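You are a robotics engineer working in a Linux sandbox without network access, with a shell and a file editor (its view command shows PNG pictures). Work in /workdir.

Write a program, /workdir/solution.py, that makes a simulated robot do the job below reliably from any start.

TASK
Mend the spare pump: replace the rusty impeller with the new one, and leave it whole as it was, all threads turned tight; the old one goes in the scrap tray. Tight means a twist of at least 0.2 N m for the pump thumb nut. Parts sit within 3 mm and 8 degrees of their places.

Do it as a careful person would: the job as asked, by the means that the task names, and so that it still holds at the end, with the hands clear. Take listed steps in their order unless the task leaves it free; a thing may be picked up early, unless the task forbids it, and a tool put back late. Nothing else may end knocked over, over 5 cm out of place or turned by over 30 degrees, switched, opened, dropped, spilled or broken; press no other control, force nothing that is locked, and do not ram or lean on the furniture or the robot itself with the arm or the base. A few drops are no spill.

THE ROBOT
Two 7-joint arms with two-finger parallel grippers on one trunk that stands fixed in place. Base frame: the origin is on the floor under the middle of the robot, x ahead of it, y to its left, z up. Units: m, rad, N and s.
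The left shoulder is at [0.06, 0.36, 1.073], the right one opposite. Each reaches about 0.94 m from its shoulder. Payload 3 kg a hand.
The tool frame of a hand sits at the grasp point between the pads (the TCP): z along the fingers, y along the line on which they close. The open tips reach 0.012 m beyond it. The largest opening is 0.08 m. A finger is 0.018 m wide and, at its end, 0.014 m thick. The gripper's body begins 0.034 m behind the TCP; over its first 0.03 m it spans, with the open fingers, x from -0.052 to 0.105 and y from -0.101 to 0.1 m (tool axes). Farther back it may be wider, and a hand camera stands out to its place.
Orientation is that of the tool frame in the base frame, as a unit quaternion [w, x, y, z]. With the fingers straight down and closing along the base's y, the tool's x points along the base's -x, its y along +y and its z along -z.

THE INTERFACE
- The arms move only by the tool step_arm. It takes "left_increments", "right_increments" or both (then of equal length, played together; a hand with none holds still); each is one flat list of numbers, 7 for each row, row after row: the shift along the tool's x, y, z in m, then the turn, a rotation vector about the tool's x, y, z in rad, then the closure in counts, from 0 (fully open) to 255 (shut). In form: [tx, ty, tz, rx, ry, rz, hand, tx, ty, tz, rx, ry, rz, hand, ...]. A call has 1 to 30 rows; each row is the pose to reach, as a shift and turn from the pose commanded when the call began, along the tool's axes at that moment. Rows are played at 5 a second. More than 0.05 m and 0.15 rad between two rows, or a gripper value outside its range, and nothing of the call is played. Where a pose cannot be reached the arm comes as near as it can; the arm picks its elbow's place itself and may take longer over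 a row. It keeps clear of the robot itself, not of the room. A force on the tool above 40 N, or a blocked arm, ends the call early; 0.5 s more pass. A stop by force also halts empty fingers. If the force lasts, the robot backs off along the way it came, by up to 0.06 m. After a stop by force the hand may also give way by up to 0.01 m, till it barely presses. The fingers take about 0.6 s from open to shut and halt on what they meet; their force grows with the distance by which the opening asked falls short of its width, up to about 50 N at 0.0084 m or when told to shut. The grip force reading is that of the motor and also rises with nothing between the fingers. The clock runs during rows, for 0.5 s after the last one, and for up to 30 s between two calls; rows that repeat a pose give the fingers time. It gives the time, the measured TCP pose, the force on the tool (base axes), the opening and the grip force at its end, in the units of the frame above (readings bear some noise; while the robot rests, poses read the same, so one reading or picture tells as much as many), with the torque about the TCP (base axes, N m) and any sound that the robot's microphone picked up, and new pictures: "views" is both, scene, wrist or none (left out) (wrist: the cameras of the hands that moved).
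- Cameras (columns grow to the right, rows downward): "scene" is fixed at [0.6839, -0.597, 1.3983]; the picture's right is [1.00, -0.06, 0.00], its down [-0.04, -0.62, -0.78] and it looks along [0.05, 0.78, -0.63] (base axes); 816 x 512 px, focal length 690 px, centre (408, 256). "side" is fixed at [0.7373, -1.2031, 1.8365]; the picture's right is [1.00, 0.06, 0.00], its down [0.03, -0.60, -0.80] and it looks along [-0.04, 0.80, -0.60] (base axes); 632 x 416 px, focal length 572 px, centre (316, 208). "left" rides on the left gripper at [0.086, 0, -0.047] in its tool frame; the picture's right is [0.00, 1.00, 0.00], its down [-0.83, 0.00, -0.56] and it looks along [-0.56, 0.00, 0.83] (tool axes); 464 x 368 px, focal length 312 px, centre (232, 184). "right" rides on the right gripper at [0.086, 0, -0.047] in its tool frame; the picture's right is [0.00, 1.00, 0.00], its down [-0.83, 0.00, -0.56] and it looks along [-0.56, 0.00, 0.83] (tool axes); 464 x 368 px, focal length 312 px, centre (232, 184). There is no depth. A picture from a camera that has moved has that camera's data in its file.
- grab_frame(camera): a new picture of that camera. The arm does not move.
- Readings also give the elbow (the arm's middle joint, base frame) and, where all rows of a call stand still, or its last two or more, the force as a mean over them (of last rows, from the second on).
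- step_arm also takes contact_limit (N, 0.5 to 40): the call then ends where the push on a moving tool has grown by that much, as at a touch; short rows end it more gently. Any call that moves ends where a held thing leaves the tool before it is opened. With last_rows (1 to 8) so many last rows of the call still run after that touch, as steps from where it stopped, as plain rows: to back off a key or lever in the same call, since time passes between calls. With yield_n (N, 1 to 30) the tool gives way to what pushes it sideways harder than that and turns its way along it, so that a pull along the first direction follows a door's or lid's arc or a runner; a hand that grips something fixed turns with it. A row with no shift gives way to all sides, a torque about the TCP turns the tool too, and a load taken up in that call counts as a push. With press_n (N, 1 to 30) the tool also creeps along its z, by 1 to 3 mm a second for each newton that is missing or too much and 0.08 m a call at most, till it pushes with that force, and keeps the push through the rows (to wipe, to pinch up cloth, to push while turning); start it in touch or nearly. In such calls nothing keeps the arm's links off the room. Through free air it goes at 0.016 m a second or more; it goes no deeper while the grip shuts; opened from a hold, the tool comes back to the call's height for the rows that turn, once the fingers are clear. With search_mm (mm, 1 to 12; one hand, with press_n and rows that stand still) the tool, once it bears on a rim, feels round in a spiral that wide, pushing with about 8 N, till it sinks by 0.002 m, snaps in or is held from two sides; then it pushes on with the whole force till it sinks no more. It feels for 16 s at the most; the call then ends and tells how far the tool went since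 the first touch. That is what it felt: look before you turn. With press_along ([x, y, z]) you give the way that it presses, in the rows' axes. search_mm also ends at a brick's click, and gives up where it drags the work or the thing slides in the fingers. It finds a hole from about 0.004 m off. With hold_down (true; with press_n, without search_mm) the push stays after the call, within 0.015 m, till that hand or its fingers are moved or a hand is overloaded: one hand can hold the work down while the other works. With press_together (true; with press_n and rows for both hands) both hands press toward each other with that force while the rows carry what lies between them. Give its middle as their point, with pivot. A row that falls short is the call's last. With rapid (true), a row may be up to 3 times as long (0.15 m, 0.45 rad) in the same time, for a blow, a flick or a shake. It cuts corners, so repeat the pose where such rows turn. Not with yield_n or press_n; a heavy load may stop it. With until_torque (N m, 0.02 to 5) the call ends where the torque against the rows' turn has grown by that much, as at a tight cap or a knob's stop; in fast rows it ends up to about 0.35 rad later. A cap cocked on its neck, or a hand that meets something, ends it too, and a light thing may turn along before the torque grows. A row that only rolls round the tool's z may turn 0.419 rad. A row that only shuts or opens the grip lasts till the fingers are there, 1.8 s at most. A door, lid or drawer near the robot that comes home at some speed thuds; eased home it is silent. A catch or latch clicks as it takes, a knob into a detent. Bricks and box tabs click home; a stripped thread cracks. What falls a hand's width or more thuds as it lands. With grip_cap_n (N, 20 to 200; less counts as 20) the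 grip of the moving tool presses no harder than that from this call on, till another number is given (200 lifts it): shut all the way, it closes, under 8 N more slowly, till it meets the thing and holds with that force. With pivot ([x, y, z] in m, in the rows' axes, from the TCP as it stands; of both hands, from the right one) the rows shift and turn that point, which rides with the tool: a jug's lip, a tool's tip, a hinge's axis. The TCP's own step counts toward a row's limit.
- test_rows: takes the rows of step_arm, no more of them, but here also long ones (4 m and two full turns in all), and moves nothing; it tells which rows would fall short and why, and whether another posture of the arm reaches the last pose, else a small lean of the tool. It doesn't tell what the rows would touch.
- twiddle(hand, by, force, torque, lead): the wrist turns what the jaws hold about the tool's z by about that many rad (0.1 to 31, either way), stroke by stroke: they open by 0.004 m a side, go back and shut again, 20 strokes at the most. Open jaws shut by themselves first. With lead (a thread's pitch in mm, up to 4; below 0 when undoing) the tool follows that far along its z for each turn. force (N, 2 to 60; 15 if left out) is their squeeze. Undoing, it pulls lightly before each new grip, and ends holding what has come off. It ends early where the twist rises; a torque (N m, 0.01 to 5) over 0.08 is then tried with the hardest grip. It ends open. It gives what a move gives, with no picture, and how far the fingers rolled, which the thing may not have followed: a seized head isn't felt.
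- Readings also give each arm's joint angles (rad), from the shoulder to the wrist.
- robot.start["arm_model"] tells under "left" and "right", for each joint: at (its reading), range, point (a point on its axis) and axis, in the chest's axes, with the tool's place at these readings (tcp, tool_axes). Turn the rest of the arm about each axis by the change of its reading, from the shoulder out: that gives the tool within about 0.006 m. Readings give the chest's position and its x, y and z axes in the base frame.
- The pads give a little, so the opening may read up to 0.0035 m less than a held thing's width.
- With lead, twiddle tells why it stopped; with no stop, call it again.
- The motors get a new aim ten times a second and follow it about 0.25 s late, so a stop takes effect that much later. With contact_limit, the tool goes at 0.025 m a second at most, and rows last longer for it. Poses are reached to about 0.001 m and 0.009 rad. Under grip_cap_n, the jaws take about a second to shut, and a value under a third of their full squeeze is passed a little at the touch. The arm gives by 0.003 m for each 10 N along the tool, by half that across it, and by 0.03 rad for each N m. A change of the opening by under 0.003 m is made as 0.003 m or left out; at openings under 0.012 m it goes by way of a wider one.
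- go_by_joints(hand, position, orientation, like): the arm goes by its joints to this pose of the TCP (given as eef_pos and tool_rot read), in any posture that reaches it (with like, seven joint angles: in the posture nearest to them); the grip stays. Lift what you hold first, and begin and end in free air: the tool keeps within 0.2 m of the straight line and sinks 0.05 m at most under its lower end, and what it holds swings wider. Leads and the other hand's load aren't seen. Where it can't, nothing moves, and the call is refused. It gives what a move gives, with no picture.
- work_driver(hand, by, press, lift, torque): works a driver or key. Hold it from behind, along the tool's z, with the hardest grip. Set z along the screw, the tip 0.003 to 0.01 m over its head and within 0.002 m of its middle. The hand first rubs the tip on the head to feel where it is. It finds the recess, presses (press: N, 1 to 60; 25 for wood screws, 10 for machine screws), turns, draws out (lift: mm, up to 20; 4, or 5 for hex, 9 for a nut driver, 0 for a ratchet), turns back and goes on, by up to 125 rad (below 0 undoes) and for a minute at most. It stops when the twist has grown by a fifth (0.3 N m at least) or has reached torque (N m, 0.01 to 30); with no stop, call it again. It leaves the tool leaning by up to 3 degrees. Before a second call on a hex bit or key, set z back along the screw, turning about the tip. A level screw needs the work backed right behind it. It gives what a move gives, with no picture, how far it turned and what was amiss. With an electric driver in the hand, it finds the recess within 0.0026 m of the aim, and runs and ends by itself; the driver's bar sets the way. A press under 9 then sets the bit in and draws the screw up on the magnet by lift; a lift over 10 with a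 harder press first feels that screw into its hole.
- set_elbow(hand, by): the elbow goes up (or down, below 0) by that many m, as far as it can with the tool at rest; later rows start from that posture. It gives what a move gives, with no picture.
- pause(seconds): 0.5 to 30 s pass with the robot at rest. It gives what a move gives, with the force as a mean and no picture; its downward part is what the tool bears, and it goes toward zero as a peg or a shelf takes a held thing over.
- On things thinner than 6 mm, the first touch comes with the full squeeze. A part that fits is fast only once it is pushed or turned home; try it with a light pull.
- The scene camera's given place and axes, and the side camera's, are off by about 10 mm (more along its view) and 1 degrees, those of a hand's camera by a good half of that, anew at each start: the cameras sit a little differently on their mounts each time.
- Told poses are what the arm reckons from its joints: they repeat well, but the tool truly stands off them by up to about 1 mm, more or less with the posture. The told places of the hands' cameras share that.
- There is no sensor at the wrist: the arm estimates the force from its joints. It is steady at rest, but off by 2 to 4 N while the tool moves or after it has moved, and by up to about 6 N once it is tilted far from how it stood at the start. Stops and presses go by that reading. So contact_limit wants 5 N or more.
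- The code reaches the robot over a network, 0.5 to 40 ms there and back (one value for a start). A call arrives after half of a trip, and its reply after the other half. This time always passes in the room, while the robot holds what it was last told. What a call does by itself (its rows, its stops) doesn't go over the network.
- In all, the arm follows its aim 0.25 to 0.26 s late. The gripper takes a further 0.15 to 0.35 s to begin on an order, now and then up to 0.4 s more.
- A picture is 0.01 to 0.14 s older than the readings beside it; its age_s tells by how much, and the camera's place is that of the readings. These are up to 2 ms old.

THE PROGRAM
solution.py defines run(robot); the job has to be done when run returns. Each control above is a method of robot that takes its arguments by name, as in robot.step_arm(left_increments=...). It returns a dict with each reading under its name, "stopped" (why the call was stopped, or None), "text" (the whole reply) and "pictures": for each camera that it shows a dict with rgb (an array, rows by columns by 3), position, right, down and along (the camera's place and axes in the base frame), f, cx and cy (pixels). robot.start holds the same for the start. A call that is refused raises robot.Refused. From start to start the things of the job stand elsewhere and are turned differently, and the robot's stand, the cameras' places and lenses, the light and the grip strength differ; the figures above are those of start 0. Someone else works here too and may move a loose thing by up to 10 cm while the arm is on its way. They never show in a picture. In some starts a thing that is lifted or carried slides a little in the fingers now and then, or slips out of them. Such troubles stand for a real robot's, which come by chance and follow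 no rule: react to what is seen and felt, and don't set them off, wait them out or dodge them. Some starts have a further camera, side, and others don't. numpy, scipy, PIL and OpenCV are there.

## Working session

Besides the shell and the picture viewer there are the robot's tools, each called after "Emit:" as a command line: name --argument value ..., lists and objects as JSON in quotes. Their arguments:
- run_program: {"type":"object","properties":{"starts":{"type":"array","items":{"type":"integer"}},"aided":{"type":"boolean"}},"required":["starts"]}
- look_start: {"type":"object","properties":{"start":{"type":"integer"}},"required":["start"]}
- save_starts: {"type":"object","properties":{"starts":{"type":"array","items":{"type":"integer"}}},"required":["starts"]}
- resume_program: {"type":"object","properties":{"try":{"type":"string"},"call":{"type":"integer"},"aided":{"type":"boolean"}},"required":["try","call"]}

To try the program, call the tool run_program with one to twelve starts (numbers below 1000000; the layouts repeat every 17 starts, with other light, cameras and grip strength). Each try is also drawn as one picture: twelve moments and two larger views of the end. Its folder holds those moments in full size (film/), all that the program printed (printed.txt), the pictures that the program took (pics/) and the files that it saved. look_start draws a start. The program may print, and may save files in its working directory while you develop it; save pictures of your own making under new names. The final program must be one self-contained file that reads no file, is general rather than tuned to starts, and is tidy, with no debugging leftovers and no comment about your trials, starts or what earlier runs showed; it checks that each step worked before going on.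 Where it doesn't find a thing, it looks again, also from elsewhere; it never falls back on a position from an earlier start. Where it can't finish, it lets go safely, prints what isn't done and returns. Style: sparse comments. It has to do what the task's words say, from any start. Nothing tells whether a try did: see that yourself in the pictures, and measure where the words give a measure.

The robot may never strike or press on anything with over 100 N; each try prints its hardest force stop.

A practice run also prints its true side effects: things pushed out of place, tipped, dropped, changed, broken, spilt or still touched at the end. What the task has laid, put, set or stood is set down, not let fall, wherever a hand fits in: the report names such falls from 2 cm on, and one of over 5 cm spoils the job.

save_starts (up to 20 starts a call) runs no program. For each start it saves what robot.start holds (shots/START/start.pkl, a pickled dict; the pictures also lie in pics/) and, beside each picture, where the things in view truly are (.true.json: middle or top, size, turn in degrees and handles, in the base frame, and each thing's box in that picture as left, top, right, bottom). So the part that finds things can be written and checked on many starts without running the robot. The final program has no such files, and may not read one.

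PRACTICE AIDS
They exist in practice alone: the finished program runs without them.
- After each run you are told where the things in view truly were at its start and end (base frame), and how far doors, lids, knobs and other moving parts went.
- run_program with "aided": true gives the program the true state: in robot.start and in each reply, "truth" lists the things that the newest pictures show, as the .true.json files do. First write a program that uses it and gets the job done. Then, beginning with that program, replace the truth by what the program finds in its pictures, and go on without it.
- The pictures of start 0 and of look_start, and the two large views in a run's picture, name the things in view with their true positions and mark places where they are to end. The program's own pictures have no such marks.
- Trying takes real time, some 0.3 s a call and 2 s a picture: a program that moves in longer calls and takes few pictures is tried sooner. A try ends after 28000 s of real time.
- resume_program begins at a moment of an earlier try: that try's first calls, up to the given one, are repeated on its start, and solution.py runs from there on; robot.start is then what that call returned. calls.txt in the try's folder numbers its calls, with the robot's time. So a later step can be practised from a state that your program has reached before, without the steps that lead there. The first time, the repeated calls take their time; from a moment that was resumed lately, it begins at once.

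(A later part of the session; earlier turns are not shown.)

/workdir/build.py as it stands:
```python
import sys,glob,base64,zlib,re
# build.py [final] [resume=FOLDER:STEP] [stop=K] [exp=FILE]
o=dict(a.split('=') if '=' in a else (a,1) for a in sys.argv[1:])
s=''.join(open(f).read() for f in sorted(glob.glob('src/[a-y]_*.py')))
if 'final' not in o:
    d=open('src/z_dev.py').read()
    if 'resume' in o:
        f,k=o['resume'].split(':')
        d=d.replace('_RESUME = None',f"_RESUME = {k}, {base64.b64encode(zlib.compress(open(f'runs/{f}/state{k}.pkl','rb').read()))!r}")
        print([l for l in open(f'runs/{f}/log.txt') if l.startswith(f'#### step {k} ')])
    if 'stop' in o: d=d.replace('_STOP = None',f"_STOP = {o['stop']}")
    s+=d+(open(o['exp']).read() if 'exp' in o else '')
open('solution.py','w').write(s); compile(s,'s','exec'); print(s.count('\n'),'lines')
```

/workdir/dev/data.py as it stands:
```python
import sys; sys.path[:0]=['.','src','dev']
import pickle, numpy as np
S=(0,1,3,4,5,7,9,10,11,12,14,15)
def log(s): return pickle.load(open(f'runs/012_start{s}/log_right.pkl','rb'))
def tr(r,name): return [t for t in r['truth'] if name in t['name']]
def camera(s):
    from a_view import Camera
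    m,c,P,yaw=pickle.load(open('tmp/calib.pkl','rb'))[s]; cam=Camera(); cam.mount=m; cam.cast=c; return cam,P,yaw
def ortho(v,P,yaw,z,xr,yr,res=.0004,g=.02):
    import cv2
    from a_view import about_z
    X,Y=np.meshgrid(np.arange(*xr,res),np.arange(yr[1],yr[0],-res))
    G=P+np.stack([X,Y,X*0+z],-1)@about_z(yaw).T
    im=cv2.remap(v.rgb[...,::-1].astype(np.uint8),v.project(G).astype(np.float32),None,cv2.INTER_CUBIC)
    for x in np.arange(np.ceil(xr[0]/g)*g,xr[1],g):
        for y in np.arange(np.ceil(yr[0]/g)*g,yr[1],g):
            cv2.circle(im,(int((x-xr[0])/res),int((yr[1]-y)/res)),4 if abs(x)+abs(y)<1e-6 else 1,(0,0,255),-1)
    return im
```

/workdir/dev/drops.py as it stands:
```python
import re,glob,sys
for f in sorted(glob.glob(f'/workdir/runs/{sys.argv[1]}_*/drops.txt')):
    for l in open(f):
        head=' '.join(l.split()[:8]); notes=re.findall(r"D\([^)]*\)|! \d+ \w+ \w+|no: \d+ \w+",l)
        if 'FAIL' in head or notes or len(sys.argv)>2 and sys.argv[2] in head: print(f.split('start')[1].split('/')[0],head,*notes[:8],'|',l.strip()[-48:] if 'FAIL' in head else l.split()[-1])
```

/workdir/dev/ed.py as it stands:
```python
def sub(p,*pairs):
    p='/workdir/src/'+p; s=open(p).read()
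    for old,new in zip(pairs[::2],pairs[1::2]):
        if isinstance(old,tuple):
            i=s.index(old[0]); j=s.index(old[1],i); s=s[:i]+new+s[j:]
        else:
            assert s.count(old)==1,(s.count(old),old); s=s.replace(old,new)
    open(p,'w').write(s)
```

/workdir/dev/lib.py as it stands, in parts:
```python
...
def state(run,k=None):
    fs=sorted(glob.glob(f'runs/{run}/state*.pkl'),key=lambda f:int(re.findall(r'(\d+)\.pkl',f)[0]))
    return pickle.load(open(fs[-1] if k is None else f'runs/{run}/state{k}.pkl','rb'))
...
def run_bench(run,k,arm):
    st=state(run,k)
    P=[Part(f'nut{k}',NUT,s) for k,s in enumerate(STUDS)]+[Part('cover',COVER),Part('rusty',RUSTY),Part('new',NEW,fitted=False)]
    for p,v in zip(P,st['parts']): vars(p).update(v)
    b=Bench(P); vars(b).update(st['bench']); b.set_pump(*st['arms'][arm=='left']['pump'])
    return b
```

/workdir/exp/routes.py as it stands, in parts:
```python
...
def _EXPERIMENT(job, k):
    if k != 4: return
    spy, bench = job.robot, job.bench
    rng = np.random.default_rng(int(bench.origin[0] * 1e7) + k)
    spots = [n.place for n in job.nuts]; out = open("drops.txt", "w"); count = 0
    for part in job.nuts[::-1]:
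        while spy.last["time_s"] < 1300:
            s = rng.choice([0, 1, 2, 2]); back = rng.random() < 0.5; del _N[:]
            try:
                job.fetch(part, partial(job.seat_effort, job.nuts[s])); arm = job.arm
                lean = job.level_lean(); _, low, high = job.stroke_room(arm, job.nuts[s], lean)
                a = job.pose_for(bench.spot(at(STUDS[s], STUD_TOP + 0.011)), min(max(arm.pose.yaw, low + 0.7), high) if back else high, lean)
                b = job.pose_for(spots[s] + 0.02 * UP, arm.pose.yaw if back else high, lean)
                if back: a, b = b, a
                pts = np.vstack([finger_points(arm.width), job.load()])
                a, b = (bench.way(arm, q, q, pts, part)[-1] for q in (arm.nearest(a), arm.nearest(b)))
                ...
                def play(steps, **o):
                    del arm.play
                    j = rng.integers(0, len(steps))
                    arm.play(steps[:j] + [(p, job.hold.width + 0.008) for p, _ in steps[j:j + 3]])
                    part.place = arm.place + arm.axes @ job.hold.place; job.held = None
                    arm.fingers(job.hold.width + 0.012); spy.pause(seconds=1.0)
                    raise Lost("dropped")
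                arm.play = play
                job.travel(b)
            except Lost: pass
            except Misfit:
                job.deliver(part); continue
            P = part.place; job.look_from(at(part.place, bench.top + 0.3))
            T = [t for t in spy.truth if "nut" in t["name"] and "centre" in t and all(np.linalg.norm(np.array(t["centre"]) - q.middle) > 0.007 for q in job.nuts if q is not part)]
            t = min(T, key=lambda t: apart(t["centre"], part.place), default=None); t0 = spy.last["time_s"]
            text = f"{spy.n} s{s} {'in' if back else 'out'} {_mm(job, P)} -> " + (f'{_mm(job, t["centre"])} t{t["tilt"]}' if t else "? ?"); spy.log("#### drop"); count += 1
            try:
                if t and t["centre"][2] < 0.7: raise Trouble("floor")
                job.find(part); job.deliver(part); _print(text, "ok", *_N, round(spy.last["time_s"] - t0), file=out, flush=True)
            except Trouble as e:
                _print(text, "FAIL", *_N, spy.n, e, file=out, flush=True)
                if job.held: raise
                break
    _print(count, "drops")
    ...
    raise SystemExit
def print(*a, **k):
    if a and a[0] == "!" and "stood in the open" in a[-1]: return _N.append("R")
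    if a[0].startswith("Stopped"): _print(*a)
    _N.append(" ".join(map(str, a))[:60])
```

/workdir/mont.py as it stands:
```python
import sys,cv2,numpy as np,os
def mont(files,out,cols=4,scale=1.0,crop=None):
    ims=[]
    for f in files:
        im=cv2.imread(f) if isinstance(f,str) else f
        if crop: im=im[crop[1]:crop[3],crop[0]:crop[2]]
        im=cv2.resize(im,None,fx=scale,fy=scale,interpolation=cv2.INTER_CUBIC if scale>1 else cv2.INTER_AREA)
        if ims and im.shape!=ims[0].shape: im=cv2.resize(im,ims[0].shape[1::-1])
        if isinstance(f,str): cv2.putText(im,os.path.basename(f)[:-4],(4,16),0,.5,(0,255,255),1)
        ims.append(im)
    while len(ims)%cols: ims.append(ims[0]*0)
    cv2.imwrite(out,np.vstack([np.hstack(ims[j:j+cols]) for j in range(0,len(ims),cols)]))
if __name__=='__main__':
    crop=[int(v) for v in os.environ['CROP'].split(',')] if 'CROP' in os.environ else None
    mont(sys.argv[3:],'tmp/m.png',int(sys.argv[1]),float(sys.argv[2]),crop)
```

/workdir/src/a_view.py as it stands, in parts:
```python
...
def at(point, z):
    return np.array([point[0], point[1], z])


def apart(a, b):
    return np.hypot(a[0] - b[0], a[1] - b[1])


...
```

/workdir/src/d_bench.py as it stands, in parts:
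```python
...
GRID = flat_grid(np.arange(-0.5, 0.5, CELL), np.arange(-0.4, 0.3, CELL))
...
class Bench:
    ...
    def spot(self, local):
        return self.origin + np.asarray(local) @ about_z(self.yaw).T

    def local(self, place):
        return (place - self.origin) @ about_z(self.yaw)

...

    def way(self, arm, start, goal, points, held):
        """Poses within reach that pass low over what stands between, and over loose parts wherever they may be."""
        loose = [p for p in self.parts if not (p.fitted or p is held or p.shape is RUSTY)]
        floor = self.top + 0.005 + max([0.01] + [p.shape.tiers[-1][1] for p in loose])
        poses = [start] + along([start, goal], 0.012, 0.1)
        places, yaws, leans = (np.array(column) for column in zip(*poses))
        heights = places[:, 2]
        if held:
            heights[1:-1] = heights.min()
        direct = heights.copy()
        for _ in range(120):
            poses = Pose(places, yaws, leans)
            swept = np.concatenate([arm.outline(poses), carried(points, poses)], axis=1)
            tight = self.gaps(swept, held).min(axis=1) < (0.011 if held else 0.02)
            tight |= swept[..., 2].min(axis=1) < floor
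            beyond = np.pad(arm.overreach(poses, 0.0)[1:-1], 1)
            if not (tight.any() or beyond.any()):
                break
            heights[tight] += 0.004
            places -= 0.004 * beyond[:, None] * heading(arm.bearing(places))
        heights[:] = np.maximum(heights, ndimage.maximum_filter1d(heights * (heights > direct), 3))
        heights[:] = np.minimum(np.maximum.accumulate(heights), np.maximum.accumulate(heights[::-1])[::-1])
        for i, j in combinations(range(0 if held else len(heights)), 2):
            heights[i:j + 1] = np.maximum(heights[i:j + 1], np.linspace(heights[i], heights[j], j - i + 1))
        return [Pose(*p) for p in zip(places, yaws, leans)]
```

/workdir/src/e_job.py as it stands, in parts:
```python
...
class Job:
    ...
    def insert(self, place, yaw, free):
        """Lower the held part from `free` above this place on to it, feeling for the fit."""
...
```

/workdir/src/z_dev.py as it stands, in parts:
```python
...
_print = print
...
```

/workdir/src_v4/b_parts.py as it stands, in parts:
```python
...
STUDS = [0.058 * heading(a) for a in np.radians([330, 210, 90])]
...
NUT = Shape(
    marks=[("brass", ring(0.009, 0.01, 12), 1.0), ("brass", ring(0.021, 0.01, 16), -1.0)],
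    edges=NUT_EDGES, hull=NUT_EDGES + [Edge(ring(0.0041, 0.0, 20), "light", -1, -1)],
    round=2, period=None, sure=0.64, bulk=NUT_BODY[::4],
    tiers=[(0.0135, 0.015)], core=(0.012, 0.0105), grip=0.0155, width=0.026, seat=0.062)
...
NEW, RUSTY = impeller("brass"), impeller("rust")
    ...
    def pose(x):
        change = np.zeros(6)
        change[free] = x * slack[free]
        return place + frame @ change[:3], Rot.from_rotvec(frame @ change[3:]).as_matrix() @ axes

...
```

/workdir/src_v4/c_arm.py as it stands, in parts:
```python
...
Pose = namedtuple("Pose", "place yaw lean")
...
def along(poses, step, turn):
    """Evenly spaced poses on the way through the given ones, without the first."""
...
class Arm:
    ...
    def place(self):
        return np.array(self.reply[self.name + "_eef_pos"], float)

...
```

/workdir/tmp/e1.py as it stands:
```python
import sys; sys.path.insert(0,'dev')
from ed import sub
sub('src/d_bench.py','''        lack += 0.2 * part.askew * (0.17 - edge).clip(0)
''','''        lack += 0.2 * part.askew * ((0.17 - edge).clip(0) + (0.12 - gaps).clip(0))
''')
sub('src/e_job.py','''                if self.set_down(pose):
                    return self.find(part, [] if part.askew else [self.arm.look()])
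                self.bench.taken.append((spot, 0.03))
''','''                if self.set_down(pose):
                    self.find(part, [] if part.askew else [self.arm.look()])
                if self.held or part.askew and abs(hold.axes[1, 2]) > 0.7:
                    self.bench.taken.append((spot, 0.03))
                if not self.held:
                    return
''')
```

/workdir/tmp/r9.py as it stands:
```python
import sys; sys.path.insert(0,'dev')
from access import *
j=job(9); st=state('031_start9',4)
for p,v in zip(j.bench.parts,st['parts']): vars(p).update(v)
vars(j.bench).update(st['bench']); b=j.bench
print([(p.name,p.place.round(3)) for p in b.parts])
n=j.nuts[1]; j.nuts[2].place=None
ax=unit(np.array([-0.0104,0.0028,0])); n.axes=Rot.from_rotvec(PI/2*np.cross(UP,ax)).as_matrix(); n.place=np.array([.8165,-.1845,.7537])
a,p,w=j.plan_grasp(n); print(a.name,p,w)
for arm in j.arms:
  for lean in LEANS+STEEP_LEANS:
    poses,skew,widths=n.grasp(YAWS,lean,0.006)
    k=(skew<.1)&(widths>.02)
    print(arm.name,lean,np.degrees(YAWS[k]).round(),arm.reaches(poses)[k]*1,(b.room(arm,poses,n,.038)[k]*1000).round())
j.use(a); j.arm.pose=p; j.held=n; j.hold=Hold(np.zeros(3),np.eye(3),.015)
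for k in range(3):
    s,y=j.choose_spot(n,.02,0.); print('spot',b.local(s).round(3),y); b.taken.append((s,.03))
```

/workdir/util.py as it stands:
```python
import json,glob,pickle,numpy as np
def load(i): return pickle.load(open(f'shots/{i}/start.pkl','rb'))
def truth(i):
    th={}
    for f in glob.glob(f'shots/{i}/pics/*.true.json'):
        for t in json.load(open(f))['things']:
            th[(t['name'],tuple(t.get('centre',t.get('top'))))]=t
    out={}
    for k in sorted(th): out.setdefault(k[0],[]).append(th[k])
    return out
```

```bash
cd /workdir && sed -i "s#'src/#'#" tmp/e1.py && python3 tmp/e1.py && python3 tmp/r9.py | tail -3; grep -h -B4 "Lost('the.*nut" runs/02[17]_*/log.txt | cut -c1-170; awk 'length>120{print FILENAME": "FNR}' src/[a-y]_*.py
```

```text
spot [ 0.01 -0.13  0.  ] 1.3089969389957472
spot [-0.08 -0.12  0.  ] 0.9162978572970231
spot [ 0.11 -0.05  0.  ] 1.3089969389957472
> put_aside thumb nut 1
  68 t131.5 r step n13 [ 0.6122 -0.1677  0.8445] e [ 17.1 112.1  66.4] y202 l0.00 F [1.7, 0.3, 0.0] w 0.0 cpu3.0 T[  3.8  27.7 -35. ] y98.0 t0  in row 4 (right hand): the
  69 t133.0 r step n5 [ 0.6122 -0.1675  0.8445] e [0.  0.2 0. ] y209 l0.00 F [1.8, 0.3, 0.1] w 0.0  T[  3.8  27.5 -35. ] y98.0 t0  
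  70 t134.4 r step n1 [ 0.6122 -0.1676  0.8445] e [0.  0.1 0. ] y209 l0.00 F [1.8, 0.3, 0.0] w 0.0381    
! put_aside Lost('the thumb nut 1 slipped from the fingers')
--
> insert thumb nut 3
  223 t414.1 r step n14 [ 0.7309 -0.1174  0.8214] e [  29.3 -126.3  -25.1] y98 l-0.00 F [-1.5, -0.8, 0.7] w 0.0  T[  3.1 -18.6 -80.9] y23.0 t0  in row 4 (right hand): the
  224 t415.7 r step n5 [ 0.7308 -0.1174  0.8214] e [-0.1  0.   0. ] y115 l-0.00 F [-1.5, -0.9, 0.6] w 0.0  T[  3.2 -18.6 -80.9] y23.0 t0  
  225 t416.8 r step n1 [ 0.7308 -0.1174  0.8214] e [-0.1  0.   0. ] y115 l-0.00 F [-1.5, -0.9, 0.7] w 0.0381    
! insert Lost('the thumb nut 3 slipped from the fingers')
--
> put_aside thumb nut 1
  68 t132.9 r step n12 [ 0.6886 -0.3291  0.7778] e [-1.1 -0.3  0.2] y195 l0.00 F [0.0, 1.4, 1.7] w 0.0 cpu1.4 T[  4.4  22.1 -37.3] y122.0 t0  in row 12 (right hand): the 
  69 t134.4 r step n5 [ 0.6887 -0.329   0.7779] e [0.1 0.1 0.1] y195 l0.00 F [0.0, 1.6, 1.8] w 0.0  T[  4.3  22.  -37.4] y122.0 t0  
  70 t135.8 r step n1 [ 0.6887 -0.3289  0.7779] e [0.1 0.2 0.1] y195 l0.00 F [0.0, 1.6, 1.8] w 0.0381    
! put_aside Lost('the thumb nut 1 slipped from the fingers')
--
> insert thumb nut 3
  222 t427.4 r step n19 [ 0.7427 -0.2873  0.796 ] e [   6.  -190.6  -50.6] y0 l-0.00 F [-1.6, 0.2, -0.3] w 0.0  T[  2.3 -37.7 -55.5] y105.0 t0  in row 5 (right hand): the
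  223 t428.9 r step n5 [ 0.7431 -0.2874  0.7959] e [ 0.4 -0.1 -0.1] y-0 l-0.00 F [-1.0, 0.2, -0.3] w 0.0  T[  1.9 -37.6 -55.4] y105.0 t0  
  224 t430.0 r step n1 [ 0.7431 -0.2875  0.7959] e [ 0.4 -0.2 -0.1] y-0 l-0.00 F [-1.1, 0.2, -0.3] w 0.0381    
! insert Lost('the thumb nut 3 slipped from the fingers')
--
> insert thumb nut 2
  276 t538.2 r step n13 [ 0.5707 -0.1342  0.7844] e [-69.9 -11.3 -62.1] y22 l0.00 F [-1.7, -0.2, 0.1] w 0.0  T[-47.7  -8.8 -43.9] y130.0 t0  in row 4 (right hand): the he
  277 t539.8 r step n5 [ 0.5704 -0.1342  0.7844] e [-0.3  0.   0. ] y22 l0.00 F [-1.9, -0.4, 0.2] w 0.0  T[-47.4  -8.8 -43.9] y130.0 t0  
  278 t541.1 r step n1 [ 0.5704 -0.1342  0.7844] e [-0.3  0.   0. ] y22 l0.00 F [-1.8, -0.3, 0.2] w 0.0381    
! insert Lost('the thumb nut 2 slipped from the fingers')
--
> insert first thumb nut
  404 t763.2 r step n13 [ 0.6128 -0.1998  0.8144] e [ -3.3 -60.  -31.5] y7 l-0.01 F [-0.2, -0.2, -0.3] w 0.0  T[  1.2 -62.2 -67.9] y-116.0 t90  in row 6 (right hand): the
  405 t764.8 r step n5 [ 0.6125 -0.2     0.8143] e [-0.3 -0.2 -0.1] y7 l-0.01 F [-0.1, -0.2, -0.2] w 0.0  T[-16.5 -99.  -67.8] y64.0 t90  
  406 t766.1 r step n1 [ 0.6125 -0.2001  0.8143] e [-0.3 -0.3 -0.1] y7 l-0.01 F [-0.1, -0.2, -0.3] w 0.0381    
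! insert Lost('the first thumb nut slipped from the fingers')
--
> insert third thumb nut
  227 t428.1 r step n16 [ 0.8195 -0.1131  0.8411] e [ 11.3 -85.4  -7.2] y75 l0.24 F [-0.1, -1.0, -0.6] w 0.0  T[  4.5 -28.9 -98.6] y-2.0 t18  in row 8 (right hand): the h
  228 t429.6 r step n5 [ 0.8192 -0.1129  0.8412] e [-0.3  0.2  0.1] y75 l0.24 F [0.0, -0.1, 0.4] w 0.0  T[   6.8  -24.1 -100.7] y-2.0 t0  
  229 t430.9 r step n1 [ 0.8192 -0.1128  0.8411] e [-0.3  0.3  0. ] y75 l0.24 F [-0.1, 0.0, 0.2] w 0.038    
! insert Lost('the third thumb nut slipped from the fingers')
```

```bash
cd /workdir && python3 - <<'EOF'
s=open('exp/routes.py').read()
s=s.replace('''def print(*a, **k):
''','''def print(*a, **k):
    if "file" in k: return _print(*a, **k)
''')
open('exp/routes.py','w').write(s)
s=s.replace("s = rng.choice([0, 1, 2, 2]); back","s = 2; v = rng.choice([-60, 0, 60]); spots[2] = bench.spot([v / 1000, -0.1, 0]); back")
s=s.replace('''f"{spy.n} s{s} ''','''f"{spy.n} s{s}{v:+d} ''')
s=s.replace("j = rng.integers(0, len(steps))","j = rng.choice([i for i, (p, _) in enumerate(steps) if bench.local(p.place)[1] > -0.06] or [0])")
open('exp/routes2.py','w').write(s)
EOF
python3 build.py exp=exp/routes2.py
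```

```text
1730 lines
```

Emit:
run_program --starts '[1,5,6,9,11,12,14,16]' --aided true

```text
start 1: the program ran to its end; ended at 1320 s after 810 calls; force stops 0; side effects: none; picture: runs/032_start1/film.png
truly, at the start (base frame, m): new impeller middle [0.56, -0.119, 0.758], turned -129.0 degrees; clear pump cover middle [0.74, -0.095, 0.812], turned -45.0 degrees; pump thumb nut middle [0.773, -0.062, 0.809], turned -45.0 degrees; pump thumb nut middle [0.676, -0.088, 0.809], turned -45.0 degrees; pump thumb nut middle [0.747, -0.159, 0.809], turned -45.0 degrees; rusty impeller middle [0.732, -0.103, 0.791], turned -45.0 degrees; scrap top [0.566, 0.099, 0.744], turned -45.0 degrees; scrap tray middle [0.566, 0.099, 0.755], turned -45.0 degrees; leaflet middle [0.855, 0.139, 0.873], turned -46.0 degrees
truly, at the end (base frame, m): new impeller middle [0.56, -0.119, 0.758], turned -129.0 degrees; clear pump cover middle [0.74, -0.094, 0.812], turned -45.0 degrees; pump thumb nut middle [1.068, -0.36, 0.751], turned -109.0 degrees; pump thumb nut middle [0.492, -0.061, 0.748], turned 115.0 degrees; pump thumb nut middle [0.796, -0.236, 0.748], turned 37.0 degrees; rusty impeller middle [0.732, -0.103, 0.791], turned -45.0 degrees; scrap top [0.566, 0.099, 0.744], turned -45.0 degrees
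16 drops

start 5: the program ran to its end; ended at 1337 s after 872 calls; force stops 0; side effects: none; picture: runs/032_start5/film.png
truly, at the start (base frame, m): new impeller middle [0.674, -0.25, 0.758], turned 63.0 degrees; clear pump cover middle [0.656, -0.09, 0.812], turned -90.0 degrees; pump thumb nut middle [0.703, -0.09, 0.809], turned -90.0 degrees; pump thumb nut middle [0.616, -0.04, 0.809], turned -90.0 degrees; pump thumb nut middle [0.616, -0.14, 0.809], turned -90.0 degrees; rusty impeller middle [0.645, -0.09, 0.791], turned -90.0 degrees; scrap top [0.67, 0.17, 0.744], turned -90.0 degrees; scrap tray middle [0.67, 0.17, 0.755], turned -90.0 degrees; leaflet middle [0.846, -0.018, 0.873], turned -88.0 degrees; steel top platen middle [0.56, -0.56, 0.77], turned -90.0 degrees; blue end cap middle [0.69, -0.545, 0.752], turned -90.0 degrees; clear pressure barrel middle [0.7, -0.65, 0.806], turned -90.0 degrees
truly, at the end (base frame, m): new impeller middle [0.674, -0.25, 0.758], turned 65.0 degrees; clear pump cover middle [0.656, -0.09, 0.812], turned -90.0 degrees; pump thumb nut middle [0.666, -0.034, 0.771], turned -6.0 degrees; pump thumb nut middle [0.586, -0.25, 0.748], turned -10.0 degrees; rusty impeller middle [0.645, -0.09, 0.791], turned -90.0 degrees; scrap top [0.67, 0.17, 0.744], turned -90.0 degrees; steel top platen middle [0.56, -0.56, 0.77], turned -90.0 degrees; orange core sleeve middle [0.55, -0.66, 0.792], turned -90.0 degrees
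13 drops

start 6: the program ran to its end; ended at 1348 s after 880 calls; force stops 0; side effects: none; picture: runs/032_start6/film.png
truly, at the start (base frame, m): new impeller middle [0.49, -0.065, 0.758], turned -80.0 degrees; clear pump cover middle [0.669, -0.024, 0.812], turned -45.0 degrees; pump thumb nut middle [0.702, 0.009, 0.809], turned -45.0 degrees; pump thumb nut middle [0.605, -0.017, 0.809], turned -45.0 degrees; pump thumb nut middle [0.676, -0.088, 0.809], turned -45.0 degrees; rusty impeller middle [0.661, -0.032, 0.791], turned -45.0 degrees; scrap top [0.495, 0.17, 0.744], turned -45.0 degrees; scrap tray middle [0.495, 0.17, 0.755], turned -45.0 degrees; leaflet middle [0.802, 0.12, 0.873], turned -47.0 degrees
truly, at the end (base frame, m): new impeller middle [0.49, -0.065, 0.758], turned -80.0 degrees; clear pump cover middle [0.669, -0.024, 0.812], turned -45.0 degrees; pump thumb nut middle [1.18, -0.225, 0.748], turned -41.0 degrees; pump thumb nut middle [1.218, -0.194, 0.753], turned -7.0 degrees; pump thumb nut middle [0.746, -0.215, 0.748], turned -79.0 degrees; rusty impeller middle [0.661, -0.032, 0.791], turned -45.0 degrees; scrap top [0.495, 0.17, 0.744], turned -45.0 degrees
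12 drops

start 9: the program ran to its end; ended at 1328 s after 847 calls; force stops 0; side effects: none; picture: runs/032_start9/film.png
truly, at the start (base frame, m): new impeller middle [0.767, -0.24, 0.758], turned -114.0 degrees; clear pump cover middle [0.775, -0.06, 0.812], turned -45.0 degrees; pump thumb nut middle [0.808, -0.026, 0.809], turned -45.0 degrees; pump thumb nut middle [0.711, -0.052, 0.809], turned -45.0 degrees; pump thumb nut middle [0.782, -0.123, 0.809], turned -45.0 degrees; rusty impeller middle [0.767, -0.067, 0.791], turned -45.0 degrees; scrap top [0.601, 0.134, 0.744], turned -45.0 degrees; scrap tray middle [0.601, 0.134, 0.755], turned -45.0 degrees; leaflet middle [0.879, 0.143, 0.873], turned -35.0 degrees
truly, at the end (base frame, m): new impeller middle [0.767, -0.24, 0.758], turned -114.0 degrees; clear pump cover middle [0.775, -0.059, 0.812], turned -45.0 degrees; pump thumb nut middle [1.094, -0.326, 0.753], turned -60.0 degrees; pump thumb nut middle [0.593, -0.066, 0.748], turned -25.0 degrees; pump thumb nut middle [0.825, -0.307, 0.748], turned 108.0 degrees; rusty impeller middle [0.767, -0.067, 0.791], turned -45.0 degrees; scrap top [0.601, 0.134, 0.744], turned -45.0 degrees
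11 drops

start 11: the program ran to its end; ended at 681 s after 384 calls; force stops 0; side effects: sp nut on the floor; picture: runs/032_start11/film.png
truly, at the start (base frame, m): new impeller middle [0.754, -0.126, 0.758], turned -125.0 degrees; clear pump cover middle [0.634, 0.011, 0.812], turned -45.0 degrees; pump thumb nut middle [0.667, 0.044, 0.809], turned -45.0 degrees; pump thumb nut middle [0.57, 0.018, 0.809], turned -45.0 degrees; pump thumb nut middle [0.641, -0.053, 0.809], turned -45.0 degrees; rusty impeller middle [0.626, 0.003, 0.791], turned -45.0 degrees; scrap top [0.46, 0.205, 0.744], turned -45.0 degrees; scrap tray middle [0.46, 0.205, 0.755], turned -45.0 degrees
truly, at the end (base frame, m): new impeller middle [0.754, -0.126, 0.758], turned -125.0 degrees; clear pump cover middle [0.633, 0.011, 0.812], turned -45.0 degrees; pump thumb nut middle [0.721, -0.02, 0.747], turned 120.0 degrees; pump thumb nut middle [0.127, 0.407, 0.014], turned -74.0 degrees; pump thumb nut middle [-0.048, 0.181, 0.053], turned 159.0 degrees; rusty impeller middle [0.626, 0.003, 0.791], turned -45.0 degrees; scrap top [0.46, 0.205, 0.744], turned -45.0 degrees
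8 drops

start 12: the program ran to its end; ended at 1309 s after 783 calls; force stops 0; side effects: none; picture: runs/032_start12/film.png
truly, at the start (base frame, m): new impeller middle [0.635, -0.277, 0.758], turned -123.0 degrees; clear pump cover middle [0.669, -0.095, 0.812], turned -45.0 degrees; pump thumb nut middle [0.702, -0.062, 0.809], turned -45.0 degrees; pump thumb nut middle [0.605, -0.088, 0.809], turned -45.0 degrees; pump thumb nut middle [0.676, -0.159, 0.809], turned -45.0 degrees; rusty impeller middle [0.661, -0.103, 0.791], turned -45.0 degrees; scrap top [0.495, 0.099, 0.744], turned -45.0 degrees; leaflet middle [0.847, 0.045, 0.873], turned -40.0 degrees; scrap tray middle [0.495, 0.099, 0.755], turned -45.0 degrees
truly, at the end (base frame, m): new impeller middle [0.635, -0.277, 0.758], turned -123.0 degrees; clear pump cover middle [0.668, -0.095, 0.812], turned -45.0 degrees; pump thumb nut middle [0.772, -0.392, 0.747], turned 23.0 degrees; pump thumb nut middle [0.463, -0.102, 0.748], turned 138.0 degrees; pump thumb nut middle [0.74, -0.292, 0.748], turned 126.0 degrees; rusty impeller middle [0.661, -0.103, 0.791], turned -45.0 degrees; scrap top [0.495, 0.1, 0.744], turned -45.0 degrees
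13 drops

start 14: the program ran to its end; ended at 820 s after 488 calls; force stops 0; side effects: sp nut on the floor; sp nut on the floor; picture: runs/032_start14/film.png
truly, at the start (base frame, m): new impeller middle [0.732, -0.228, 0.758], turned 7.0 degrees; clear pump cover middle [0.775, -0.06, 0.812], turned -45.0 degrees; pump thumb nut middle [0.808, -0.026, 0.809], turned -45.0 degrees; pump thumb nut middle [0.711, -0.052, 0.809], turned -45.0 degrees; pump thumb nut middle [0.782, -0.123, 0.809], turned -45.0 degrees; rusty impeller middle [0.767, -0.067, 0.791], turned -45.0 degrees; scrap top [0.601, 0.134, 0.744], turned -45.0 degrees; leaflet middle [0.83, 0.154, 0.873], turned -43.0 degrees; scrap tray middle [0.601, 0.134, 0.755], turned -45.0 degrees
truly, at the end (base frame, m): new impeller middle [0.732, -0.228, 0.758], turned 7.0 degrees; clear pump cover middle [0.775, -0.06, 0.812], turned -45.0 degrees; pump thumb nut middle [-1.391, -0.472, 0.014], turned 1.0 degrees; pump thumb nut middle [0.858, -0.04, 0.748], turned 104.0 degrees; pump thumb nut middle [-0.148, -0.936, 0.007], turned -166.0 degrees; rusty impeller middle [0.767, -0.067, 0.791], turned -45.0 degrees; scrap top [0.601, 0.134, 0.744], turned -45.0 degrees
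6 drops

start 16: the program ran to its end; ended at 1489 s after 895 calls; force stops 0; side effects: none; picture: runs/032_start16/film.png
truly, at the start (base frame, m): new impeller middle [0.813, -0.293, 0.758], turned -20.0 degrees; clear pump cover middle [0.704, -0.06, 0.812], turned -45.0 degrees; pump thumb nut middle [0.738, -0.026, 0.809], turned -45.0 degrees; pump thumb nut middle [0.64, -0.052, 0.809], turned -45.0 degrees; pump thumb nut middle [0.711, -0.123, 0.809], turned -45.0 degrees; rusty impeller middle [0.696, -0.067, 0.791], turned -45.0 degrees; scrap top [0.53, 0.134, 0.744], turned -45.0 degrees; scrap tray middle [0.53, 0.134, 0.755], turned -45.0 degrees
truly, at the end (base frame, m): new impeller middle [0.813, -0.293, 0.758], turned -20.0 degrees; clear pump cover middle [0.704, -0.06, 0.812], turned -45.0 degrees; pump thumb nut middle [0.421, 0.019, 0.748], turned -37.0 degrees; pump thumb nut middle [0.506, -0.074, 0.748], turned 138.0 degrees; pump thumb nut middle [0.761, -0.202, 0.748], turned 38.0 degrees; rusty impeller middle [0.696, -0.067, 0.791], turned -45.0 degrees; scrap top [0.532, 0.136, 0.744], turned -45.0 degrees
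13 drops
```

```bash
cd /workdir; python3 dev/drops.py 032 s2 | awk '{print $3,$5,$4,$7,$8,$9}' | sort -k1,1 -s | sort -s -t, -k2,2nr | sort -s -k1,1 | paste - - 
```

```text
s2+0 0,59,90 in 0,31,75 t136 ok	s2+0 0,59,90 in 0,58,77 t0 ok
s2+0 1,58,89 in -1,57,76 t0 ok	s2+0 0,58,126 in -1,58,77 t0 ok
s2+0 0,58,90 in 0,58,76 t0 ok	s2+0 0,58,90 in 0,32,76 t132 ok
s2+0 -3,49,95 in -21,23,77 t125 ok	s2+0 -1,42,102 out -1,57,76 t0 ok
s2+0 -1,42,102 in 1,3,97 t32 ok	s2+0 0,39,102 out 0,58,77 t0 ok
s2+0 0,21,104 in -34,-109,6 t180 ok	s2+0 0,21,104 out 0,58,77 t0 ok
s2+0 -3,15,103 out 414,47,12 t90 FAIL	s2+0 0,8,106 in -1,-32,70 t0 ok
s2+0 -1,3,104 out -1,42,72 t41 ok	s2+0 0,2,104 in -1,-2,95 t42 ok
s2+0 0,1,104 out 1,40,71 t0 ok	s2+0 1,0,104 in -1,-38,70 t0 ok
s2+0 0,-1,104 out 1,38,70 t0 ok	s2+0 0,-19,104 in 1,-76,7 t180 ok
s2+0 0,-20,105 in -32,-215,7 t0 ok	s2+0 -3,-27,104 out -3,38,68 t180 ok
s2+0 1,-30,106 out 0,1,96 t45 ok	s2+0 1,-30,105 out 1,3,97 t59 ok
s2+0 0,-38,104 in -3,-113,7 t0 ok	s2+0 0,-39,104 in 7,-86,9 t0 ok
s2+0 -1,-51,90 out -872,-1431,-726 t90 FAIL	s2+0 0,-57,77 out 0,-36,70 t0 ok
s2+0 -1,-61,87 out -4,-30,72 t34 ok	s2+0 1,-64,83 out 0,-38,70 t0 ok
s2+0 -1,-76,74 out -2,-47,70 t0 ok	s2+0 -234,-77,44 out -254,-91,9 t0 ok
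s2+0 1,-78,72 out 4,-78,6 t180 ok	s2+0 0,-80,72 out 64,-590,-687 t180 FAIL
s2+0 158,-110,16 out 141,-102,7 t0 ok	s2+0 -210,-140,16 in -210,-140,8 t0 ok
s2+60 0,59,89 in -1,57,76 t0 ok	s2+60 0,59,100 in -322,-239,-726 t90 FAIL
s2+60 0,58,90 in -1,57,76 t0 ok	s2+60 -1,58,90 in 1,58,78 t0 ok
s2+60 0,58,93 in 45,83,8 t0 FAIL	s2+60 0,58,91 in -1,59,76 t0 ok
s2+60 0,58,92 in 4,34,76 t90 ok	s2+60 0,58,90 in 0,58,77 t0 ok
s2+60 0,57,91 in 7,38,70 t0 ok	s2+60 5,43,100 in 26,12,75 t90 ok
s2+60 7,42,104 out 0,58,77 t0 ok	s2+60 6,42,101 in -56,21,31 t103 ok
s2+60 6,42,101 in 504,230,8 t0 FAIL	s2+60 11,27,103 out 1,58,78 t0 ok
s2+60 12,26,105 in 35,-4,76 t90 ok	s2+60 13,25,104 out 0,58,77 t0 ok
s2+60 11,24,104 in 44,-8,68 t180 ok	s2+60 13,24,104 out 0,58,77 t0 ok
s2+60 13,22,104 in 31,-22,71 t0 ok	s2+60 10,15,104 out -20,24,68 t180 ok
s2+60 18,9,104 out 8,35,75 t90 ok	s2+60 19,8,105 in 31,-21,70 t0 ok
s2+60 20,7,105 out 504,230,8 t0 FAIL	s2+60 7,3,104 out -216,98,14 t90 ok
s2+60 7,3,104 out -4,33,68 t180 ok	s2+60 26,-11,104 out 84,51,7 t180 FAIL
s2+60 26,-12,104 in 45,-99,7 t180 ok	s2+60 32,-27,103 out -5,44,76 t90 ok
s2+60 33,-37,94 out 26,4,74 t71 ok	s2+60 36,-40,98 out 113,-52,8 t180 ok
s2+60 82,-51,85 out 92,-64,8 t0 ok	s2+60 43,-55,91 out 30,-22,70 t0 ok
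s2+60 47,-65,76 out 418,56,10 t46 FAIL	s2-60 0,58,90 in -1,57,76 t0 ok
s2-60 0,58,100 in -9,40,77 t90 ok	s2-60 0,58,92 in -146,148,6 t180 ok
s2-60 1,58,90 in ? ? ok	s2-60 0,57,90 in 0,58,77 t0 ok
s2-60 0,57,100 in -116,74,15 t90 ok	s2-60 -4,49,95 in -15,27,69 t180 ok
s2-60 -7,40,102 out 0,58,77 t0 ok	s2-60 -19,9,103 out -50,77,7 t0 ok
s2-60 -19,9,104 in -35,-21,70 t0 ok	s2-60 -19,9,104 in -30,-22,70 t0 ok
s2-60 -20,6,105 out -56,21,31 t103 FAIL	s2-60 -26,-7,104 out -11,39,70 t0 ok
s2-60 -30,-21,103 out -27,16,76 t90 ok	s2-60 -31,-25,104 in -42,-57,13 t0 ok
s2-60 -32,-26,104 out -21,21,75 t90 ok	s2-60 -36,-36,94 out -639,-70,-726 t90 FAIL
s2-60 -37,-37,100 out -31,9,75 t90 ok	s2-60 -38,-41,97 out -29,-21,71 t0 ok
s2-60 -40,-48,99 out -28,-20,70 t0 ok	s2-60 -52,-79,68 out -38,-156,6 t180 ok
s2-60 -53,-82,99 out -31,-1262,-733 t180 FAIL	s2-60 -34,-101,43 in -1,-100,7 t0 ok
```

```bash
cd /workdir && cat dev/mock.py; cat > tmp/spots.py <<'EOF'
import sys; sys.path.insert(0,'dev')
from lib import *
for r in sorted(glob.glob('runs/02[17]_*')):
    r=r[5:]
    try: st=state(r,5)
    except Exception: continue
    b=run_bench(r,5,'right'); print(r,int(r.split('start')[1])%17,*[(b.local(p.place)[:2]*1000).round().astype(int) for p in b.parts if p.shape is not RUSTY], GRID[b.bare][:,1].min().round(2))
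EOF
python3 tmp/spots.py
```

```text
from lib import *
import lib, time
from util import load, truth
class Mock:
    class Refused(Exception): pass
    def __init__(s,st):
        s.start=st; s.r=dict(st); s.t=0; s.n=0; s.pics=0; s.turn=0
        s.P={n:(np.array(st[n+'_eef_pos']),Rot.from_quat(np.roll(st[n+'_tool_rot'],-1)).as_matrix()) for n in ('left','right')}
    def pause(s,seconds): pass
    def grab_frame(s,camera): s.pics+=1; return s.start
    def step_arm(s,**k):
        n='left' if 'left_increments' in k else 'right'; rows=np.array(k[n+'_increments']).reshape(-1,7); assert 1<=len(rows)<=30
        a=np.vstack([np.zeros(7),rows]); m=3 if k.get('rapid') else 1
        assert np.linalg.norm(np.diff(a[:,:3],axis=0),axis=1).max()<=.05*m
        R=Rot.from_rotvec(a[:,3:6]); assert (R[:-1].inv()*R[1:]).magnitude().max()<=.15*m
        p,A=s.P[n]; s.P[n]=p,A=p+A@rows[-1,:3],A@R[-1].as_matrix(); s.t+=.5+.2*len(rows); s.n+=1
        s.r=dict(s.r); s.r[n+'_eef_pos']=p; s.r[n+'_tool_rot']=np.roll(Rot.from_matrix(A).as_quat(),1); s.r['stopped']=None
        j=s.job; near=min((q for q in j.bench.parts if q.place is not None),key=lambda q:np.linalg.norm(q.place+q.shape.grip*UP-p),default=None)
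        s.r[n+'_gripper_width']=.08*(1-rows[-1,6]/255) or (j.held or near).shape.width
        arm=[a for a in j.arms if a.name==n][0]
        s.r[n+'_joint angles']=[0]*6+[arm.side*(sys._getframe(1).f_locals['goal'].yaw-arm.bearing(p))]
        if 'until_torque' in k:
            s.r['stopped']='torque'; arm_y=arm.pose.yaw+R[-1].magnitude()
            s.P[n]=p,A=p,A@R[-1].as_matrix().T; s.r[n+'_tool_rot']=np.roll(Rot.from_matrix(A).as_quat(),1); s.r[n+'_joint angles']=s.q
        s.q=s.r[n+'_joint angles']
        return s.r
def go(i,move=None):
    st=load(i); T=truth(i); c=at(T['rusty impeller'][0]['centre'],.74); y=np.radians(T['rusty impeller'][0]['yaw'])
    rb=Mock(st); j=rb.job=Job(rb); b=j.bench; notes=[]
    V=[]
    for n in ('scene','side'):
        v=View(st['pictures'][n],Camera()); p,_,_=best_of(*scan(v,PUMP_MARKS,c,.1,.002,[y])); v.place=v.place+c-p; V.append(v)
    Arm.look=lambda s:(rb.grab_frame(0),V[0])[1]
    def fp(): b.set_pump(c,y); b.find_leaflet(V[0]); b.chart(V[1])
    j.find_pump=fp; lib.match_pump=lambda *a:1; lib.calibrate=lambda s,o,yy:(c,y)
    def ft(v): b.tray=at(T['scrap tray'][0]['centre'],.74),y
    j.find_tray=ft
    def see(v,p):
        if p.place is None: p.place=at(T['new impeller'][0]['centre'],.74)
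        p.place=at(p.place,.74); return True
    j.see=see; b.is_clear=lambda *a:True; j.is_there=j.is_seated=lambda *p:True; j.is_scrapped=lambda:True
    class NV: share=lambda *a:0
    j.check_hold=lambda:(j.check_grip(),NV())[1]
    Arm.lower=lambda s,pose,beyond:(s.move(pose,.004),0)[1]
    play=Arm.__dict__.get('_play') or Arm.play; Arm._play=play
    def chk(s,steps,**o):
        if not all(p is None or s.reaches(p,-.008) for p,_ in steps): notes.append('UNREACH:'+sys._getframe(1).f_code.co_name+'<'+sys._getframe(2).f_code.co_name)
        return play(s,steps,**o)
    Arm.play=chk
    for name,f in j.steps():
        try: f()
        except Trouble as e: notes.append('FAIL '+str(e)); break
        if name.startswith('take off'):
            p=[p for p in b.parts if name.endswith(p.name)][0]
            x=j.stroke_room(j.arm,p,j.arm.pose.lean) if p.shape is NUT else (0,0,0)
            notes.append(f"{j.arm.name[0]}{j.arm.pose.lean:.2f} {np.degrees(x[2]-x[1]):.0f} ({b.local(p.place)[0]:.2f},{b.local(p.place)[1]:.2f})")
        elif not name.startswith('look'): notes.append(f"{j.arm.name[0]}{j.arm.pose.lean:.2f}".replace('-0.00','').replace('0.00',''))
    print(i,f'{rb.t:.0f}s {rb.n}c {rb.pics}p lf{b.leaflet:.3f}',*notes,sep='|')
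    return j
if __name__=='__main__':
    t0=time.time()
    for i in range(int(sys.argv[1]),17,2): go(i)
    print(time.time()-t0)
021_start34 0 [-138 -141] [-199 -120] [-41 110] [   1 -141] [138 -73] -0.37
021_start35 1 [140 -50] [-200 -140] [ 171 -119] [   9 -141] [-110 -133] -0.22
021_start36 2 [ 140 -140] [-110 -139] [ 270 -120] [190 -31] [  34 -126] -0.22
021_start37 3 [181   0] [-130 -139] [211 -80] [   0 -139] [126 -84] -0.22
021_start38 4 [181 -80] [-200 -140] [139 -29] [   0 -141] [-114 -137] -0.23
021_start39 5 [130 -60] [-130 -139] [200 -70] [  -1 -140] [159  30] -0.38
021_start40 6 [180 -79] [-179 -138] [141 -30] [  20 -139] [ -97 -145] -0.22
021_start41 7 [ 117 -122] [-129 -139] [ 200 -130] [   0 -141] [184 -47] -0.22
021_start42 8 [140 -51] [-129 -140] [ 171 -120] [   1 -139] [240 -23] -0.33
021_start43 9 [ 210 -120] [-129 -139] [141 -40] [-230 -141] [ 122 -123] -0.22
021_start44 10 [ 170 -100] [-130 -141] [110 -90] [   1 -139] [148 -20] -0.22
021_start45 11 [180 -90] [-130 -140] [121 -70] [   0 -139] [182  -1] -0.22
027_start46 12 [180 -80] [-140 -140] [190   1] [ -10 -140] [ 105 -142] -0.22
027_start47 13 [141 -50] [-130 -140] [ 171 -119] [   1 -139] [218 -10] -0.22
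027_start48 14 [ 170 -100] [-160 -140] [130 -41] [-260 -140] [  88 -138] -0.22
027_start49 15 [140 -49] [-130 -140] [211 -50] [   0 -140] [ 234 -139] -0.22
027_start50 16 [140 -49] [-130 -138] [ 170 -120] [   1 -140] [241 -77] -0.22
027_start51 0 [-138 -140] [-198 -121] [-67 110] [   1 -141] [139 -76] -0.25
027_start56 5 [190 -49] [-130 -140] [120 -70] [   1 -139] [159  30] -0.22
027_start57 6 [180 -79] [-181 -141] [140 -30] [  20 -140] [ -97 -145] -0.24
027_start59 8 [180 -79] [-130 -139] [140 -30] [   0 -139] [239 -22] -0.22
027_start60 9 [ 211 -129] [-131 -140] [130 -40] [   0 -140] [ 122 -123] -0.23
```

```bash
cd /workdir && cat > tmp/e2.py <<'EOF'
import sys; sys.path.insert(0,'dev')
from ed import sub
sub('d_bench.py','''    def way(self, arm, start, goal, points, held):
''','''    def detour(self, held, start, goal):
        """The rear nut goes over the flat cover, since it would roll far if it fell on the outlet or the motor."""
        for rear, front in ((start, goal), (goal, start)):
            if held and held.shape is NUT and apart(rear.place, self.spot(STUDS[2])) < 0.02:
                if self.local(front.place)[1] < 0.03:
                    return [front._replace(place=at(self.spot([0, -0.1, 0]), front.place[2]), yaw=rear.yaw)]
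        return []

    def way(self, arm, start, goal, points, held):
''','''along([start, goal], 0.012, 0.1)''','''along([start, *self.detour(held, start, goal), goal], 0.012, 0.1)''')
EOF
python3 tmp/e2.py; (python3 dev/mock.py 0 > tmp/m0.txt & python3 dev/mock.py 1 > tmp/m1.txt; wait); sort -n tmp/m0.txt tmp/m1.txt
```

```text
0|550s 226c 28p lf0.178|l0.00 292 (-0.15,-0.16)|l0.00 292 (-0.19,-0.11)|UNREACH:travel<put_aside|l0.00 292 (-0.26,-0.09)|l0.00 0 (-0.00,-0.15)|l|r|r|l|l|l
1|539s 223c 28p lf0.160|r0.00 292 (0.14,-0.05)|r0.00 292 (-0.21,-0.15)|r0.00 292 (0.17,-0.12)|r-0.00 0 (0.01,-0.15)|r|r|r|r|r|r
2|540s 223c 28p lf0.157|r-0.00 292 (0.14,-0.05)|r-0.00 292 (-0.21,-0.14)|UNREACH:travel<put_aside|r-0.00 292 (0.21,-0.06)|r0.00 0 (-0.08,-0.15)|r|r|r|r|r|r
3|539s 223c 28p lf0.118|r-0.00 292 (0.18,-0.00)|r-0.00 292 (-0.13,-0.14)|UNREACH:travel<put_aside|r-0.00 292 (0.21,-0.08)|r0.00 0 (0.00,-0.14)|r|r|r|r|r|r
4|539s 223c 28p lf0.136|r-0.00 292 (0.18,-0.08)|r-0.00 292 (-0.21,-0.15)|r-0.00 292 (0.14,-0.03)|r0.00 0 (0.01,-0.15)|r|r|r|r|r|r
5|587s 291c 28p lf0.103|r0.00 292 (0.19,-0.05)|r0.00 292 (-0.13,-0.15)|r0.00 90 (0.12,-0.07)|r0.00 0 (-0.00,-0.14)|l|r|r|r|r|r
6|571s 273c 28p lf0.109|r0.00 292 (0.18,-0.08)|r0.00 292 (-0.19,-0.14)|r0.00 105 (0.14,-0.03)|r0.00 0 (0.02,-0.14)|r|r|r|r|r|r
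7|542s 223c 28p lf0.130|r0.00 292 (0.13,-0.14)|r0.00 292 (-0.13,-0.15)|UNREACH:travel<put_aside|r0.00 292 (0.20,-0.13)|r-0.00 0 (-0.00,-0.15)|r|r|r|r|r|r
8|574s 263c 28p lf0.112|r-0.00 292 (0.18,-0.08)|r-0.00 292 (-0.13,-0.14)|r-0.00 120 (0.14,-0.03)|r0.00 0 (-0.00,-0.14)|r|r0.08|r|r|r|r
9|582s 277c 28p lf0.133|r0.00 292 (0.21,-0.13)|r0.00 292 (-0.19,-0.13)|r0.24 98 (0.13,-0.04)|r-0.00 0 (-0.06,-0.15)|r|r|r|r0.24|r|r
10|576s 265c 28p lf0.112|r0.00 292 (0.17,-0.10)|r0.00 292 (-0.13,-0.15)|r0.00 120 (0.13,-0.15)|r-0.00 0 (0.00,-0.15)|r|r|r|r|r|r
11|579s 275c 28p lf0.106|l0.00 292 (-0.11,-0.15)|l0.00 292 (-0.16,-0.11)|l0.00 105 (0.11,-0.04)|l0.00 0 (-0.00,-0.15)|l|r|r|r|r|r
12|540s 223c 28p lf0.127|r-0.00 292 (0.18,-0.08)|r-0.00 292 (-0.14,-0.14)|UNREACH:travel<put_aside|r-0.00 292 (0.19,0.00)|r0.00 0 (-0.01,-0.14)|r|r|r|r|r|r
13|539s 223c 28p lf0.139|r0.00 292 (0.14,-0.05)|r0.00 292 (-0.13,-0.15)|r0.00 292 (0.17,-0.12)|r0.00 0 (0.00,-0.15)|r|r|r|r|r|r
14|576s 285c 28p lf0.103|r0.00 292 (0.17,-0.10)|r0.00 292 (-0.16,-0.15)|r0.24 90 (0.13,-0.04)|r0.00 0 (-0.03,-0.15)|r|r|r|r0.24|r|r
15|588s 295c 28p lf0.097|r0.00 292 (0.14,-0.05)|r0.00 292 (-0.13,-0.14)|r0.08 90 (0.21,-0.06)|r0.00 0 (0.00,-0.14)|r|r|r|r|r|r
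16|539s 223c 28p lf0.148|r0.00 292 (0.14,-0.05)|r0.00 292 (-0.13,-0.14)|UNREACH:travel<put_aside|r0.00 292 (0.16,-0.12)|r-0.00 0 (0.00,-0.15)|r|r|r|r|r|r
117.65503096580505
135.57999467849731
```

```bash
cd /workdir && cat > tmp/e2.py <<'EOF'
import sys; sys.path.insert(0,'dev')
from ed import sub
sub('d_bench.py',('        for rear, front in ((start, goal), (goal, start)):','    def way('),'''        rear, front = sorted((start, goal), key=lambda pose: -self.local(pose.place)[1])
        at_stud = held and held.shape is NUT and apart(rear.place, self.spot(STUDS[2])) < 0.02
        if at_stud and self.local(front.place)[1] < 0.03:
            return [Pose(at(self.spot([0, -0.1, 0]), front.place[2]), (rear.yaw + front.yaw) / 2, front.lean)]
        return []

''')
EOF
cat dev/ed.py; python3 tmp/e2.py; grep -n -A12 "def detour" src/d_bench.py; (python3 dev/mock.py 0 > tmp/m0.txt & python3 dev/mock.py 1 > tmp/m1.txt; wait); sort -n tmp/m0.txt tmp/m1.txt | grep -c .; grep -h "UNREACH\|FAIL" tmp/m[01].txt
```

```text
def sub(p,*pairs):
    p='/workdir/src/'+p; s=open(p).read()
    for old,new in zip(pairs[::2],pairs[1::2]):
        if isinstance(old,tuple):
            i=s.index(old[0]); j=s.index(old[1],i); s=s[:i]+new+s[j:]
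        else:
            assert s.count(old)==1,(s.count(old),old); s=s.replace(old,new)
    open(p,'w').write(s)
220:    def detour(self, held, start, goal):
221-        """The rear nut goes over the flat cover, since it would roll far if it fell on the outlet or the motor."""
222-        rear, front = sorted((start, goal), key=lambda pose: -self.local(pose.place)[1])
223-        at_stud = held and held.shape is NUT and apart(rear.place, self.spot(STUDS[2])) < 0.02
224-        if at_stud and self.local(front.place)[1] < 0.03:
225-            return [Pose(at(self.spot([0, -0.1, 0]), front.place[2]), (rear.yaw + front.yaw) / 2, front.lean)]
226-        return []
227-
228-    def way(self, arm, start, goal, points, held):
229-        """Poses within reach that pass low over what stands between, and over loose parts wherever they may be."""
230-        loose = [p for p in self.parts if not (p.fitted or p is held or p.shape is RUSTY)]
231-        floor = self.top + 0.005 + max([0.01] + [p.shape.tiers[-1][1] for p in loose])
232-        poses = [start] + along([start, *self.detour(held, start, goal), goal], 0.012, 0.1)
19
```

```bash
cd /workdir && cp -r src src_v5 && python3 build.py
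```

```text
1683 lines
```

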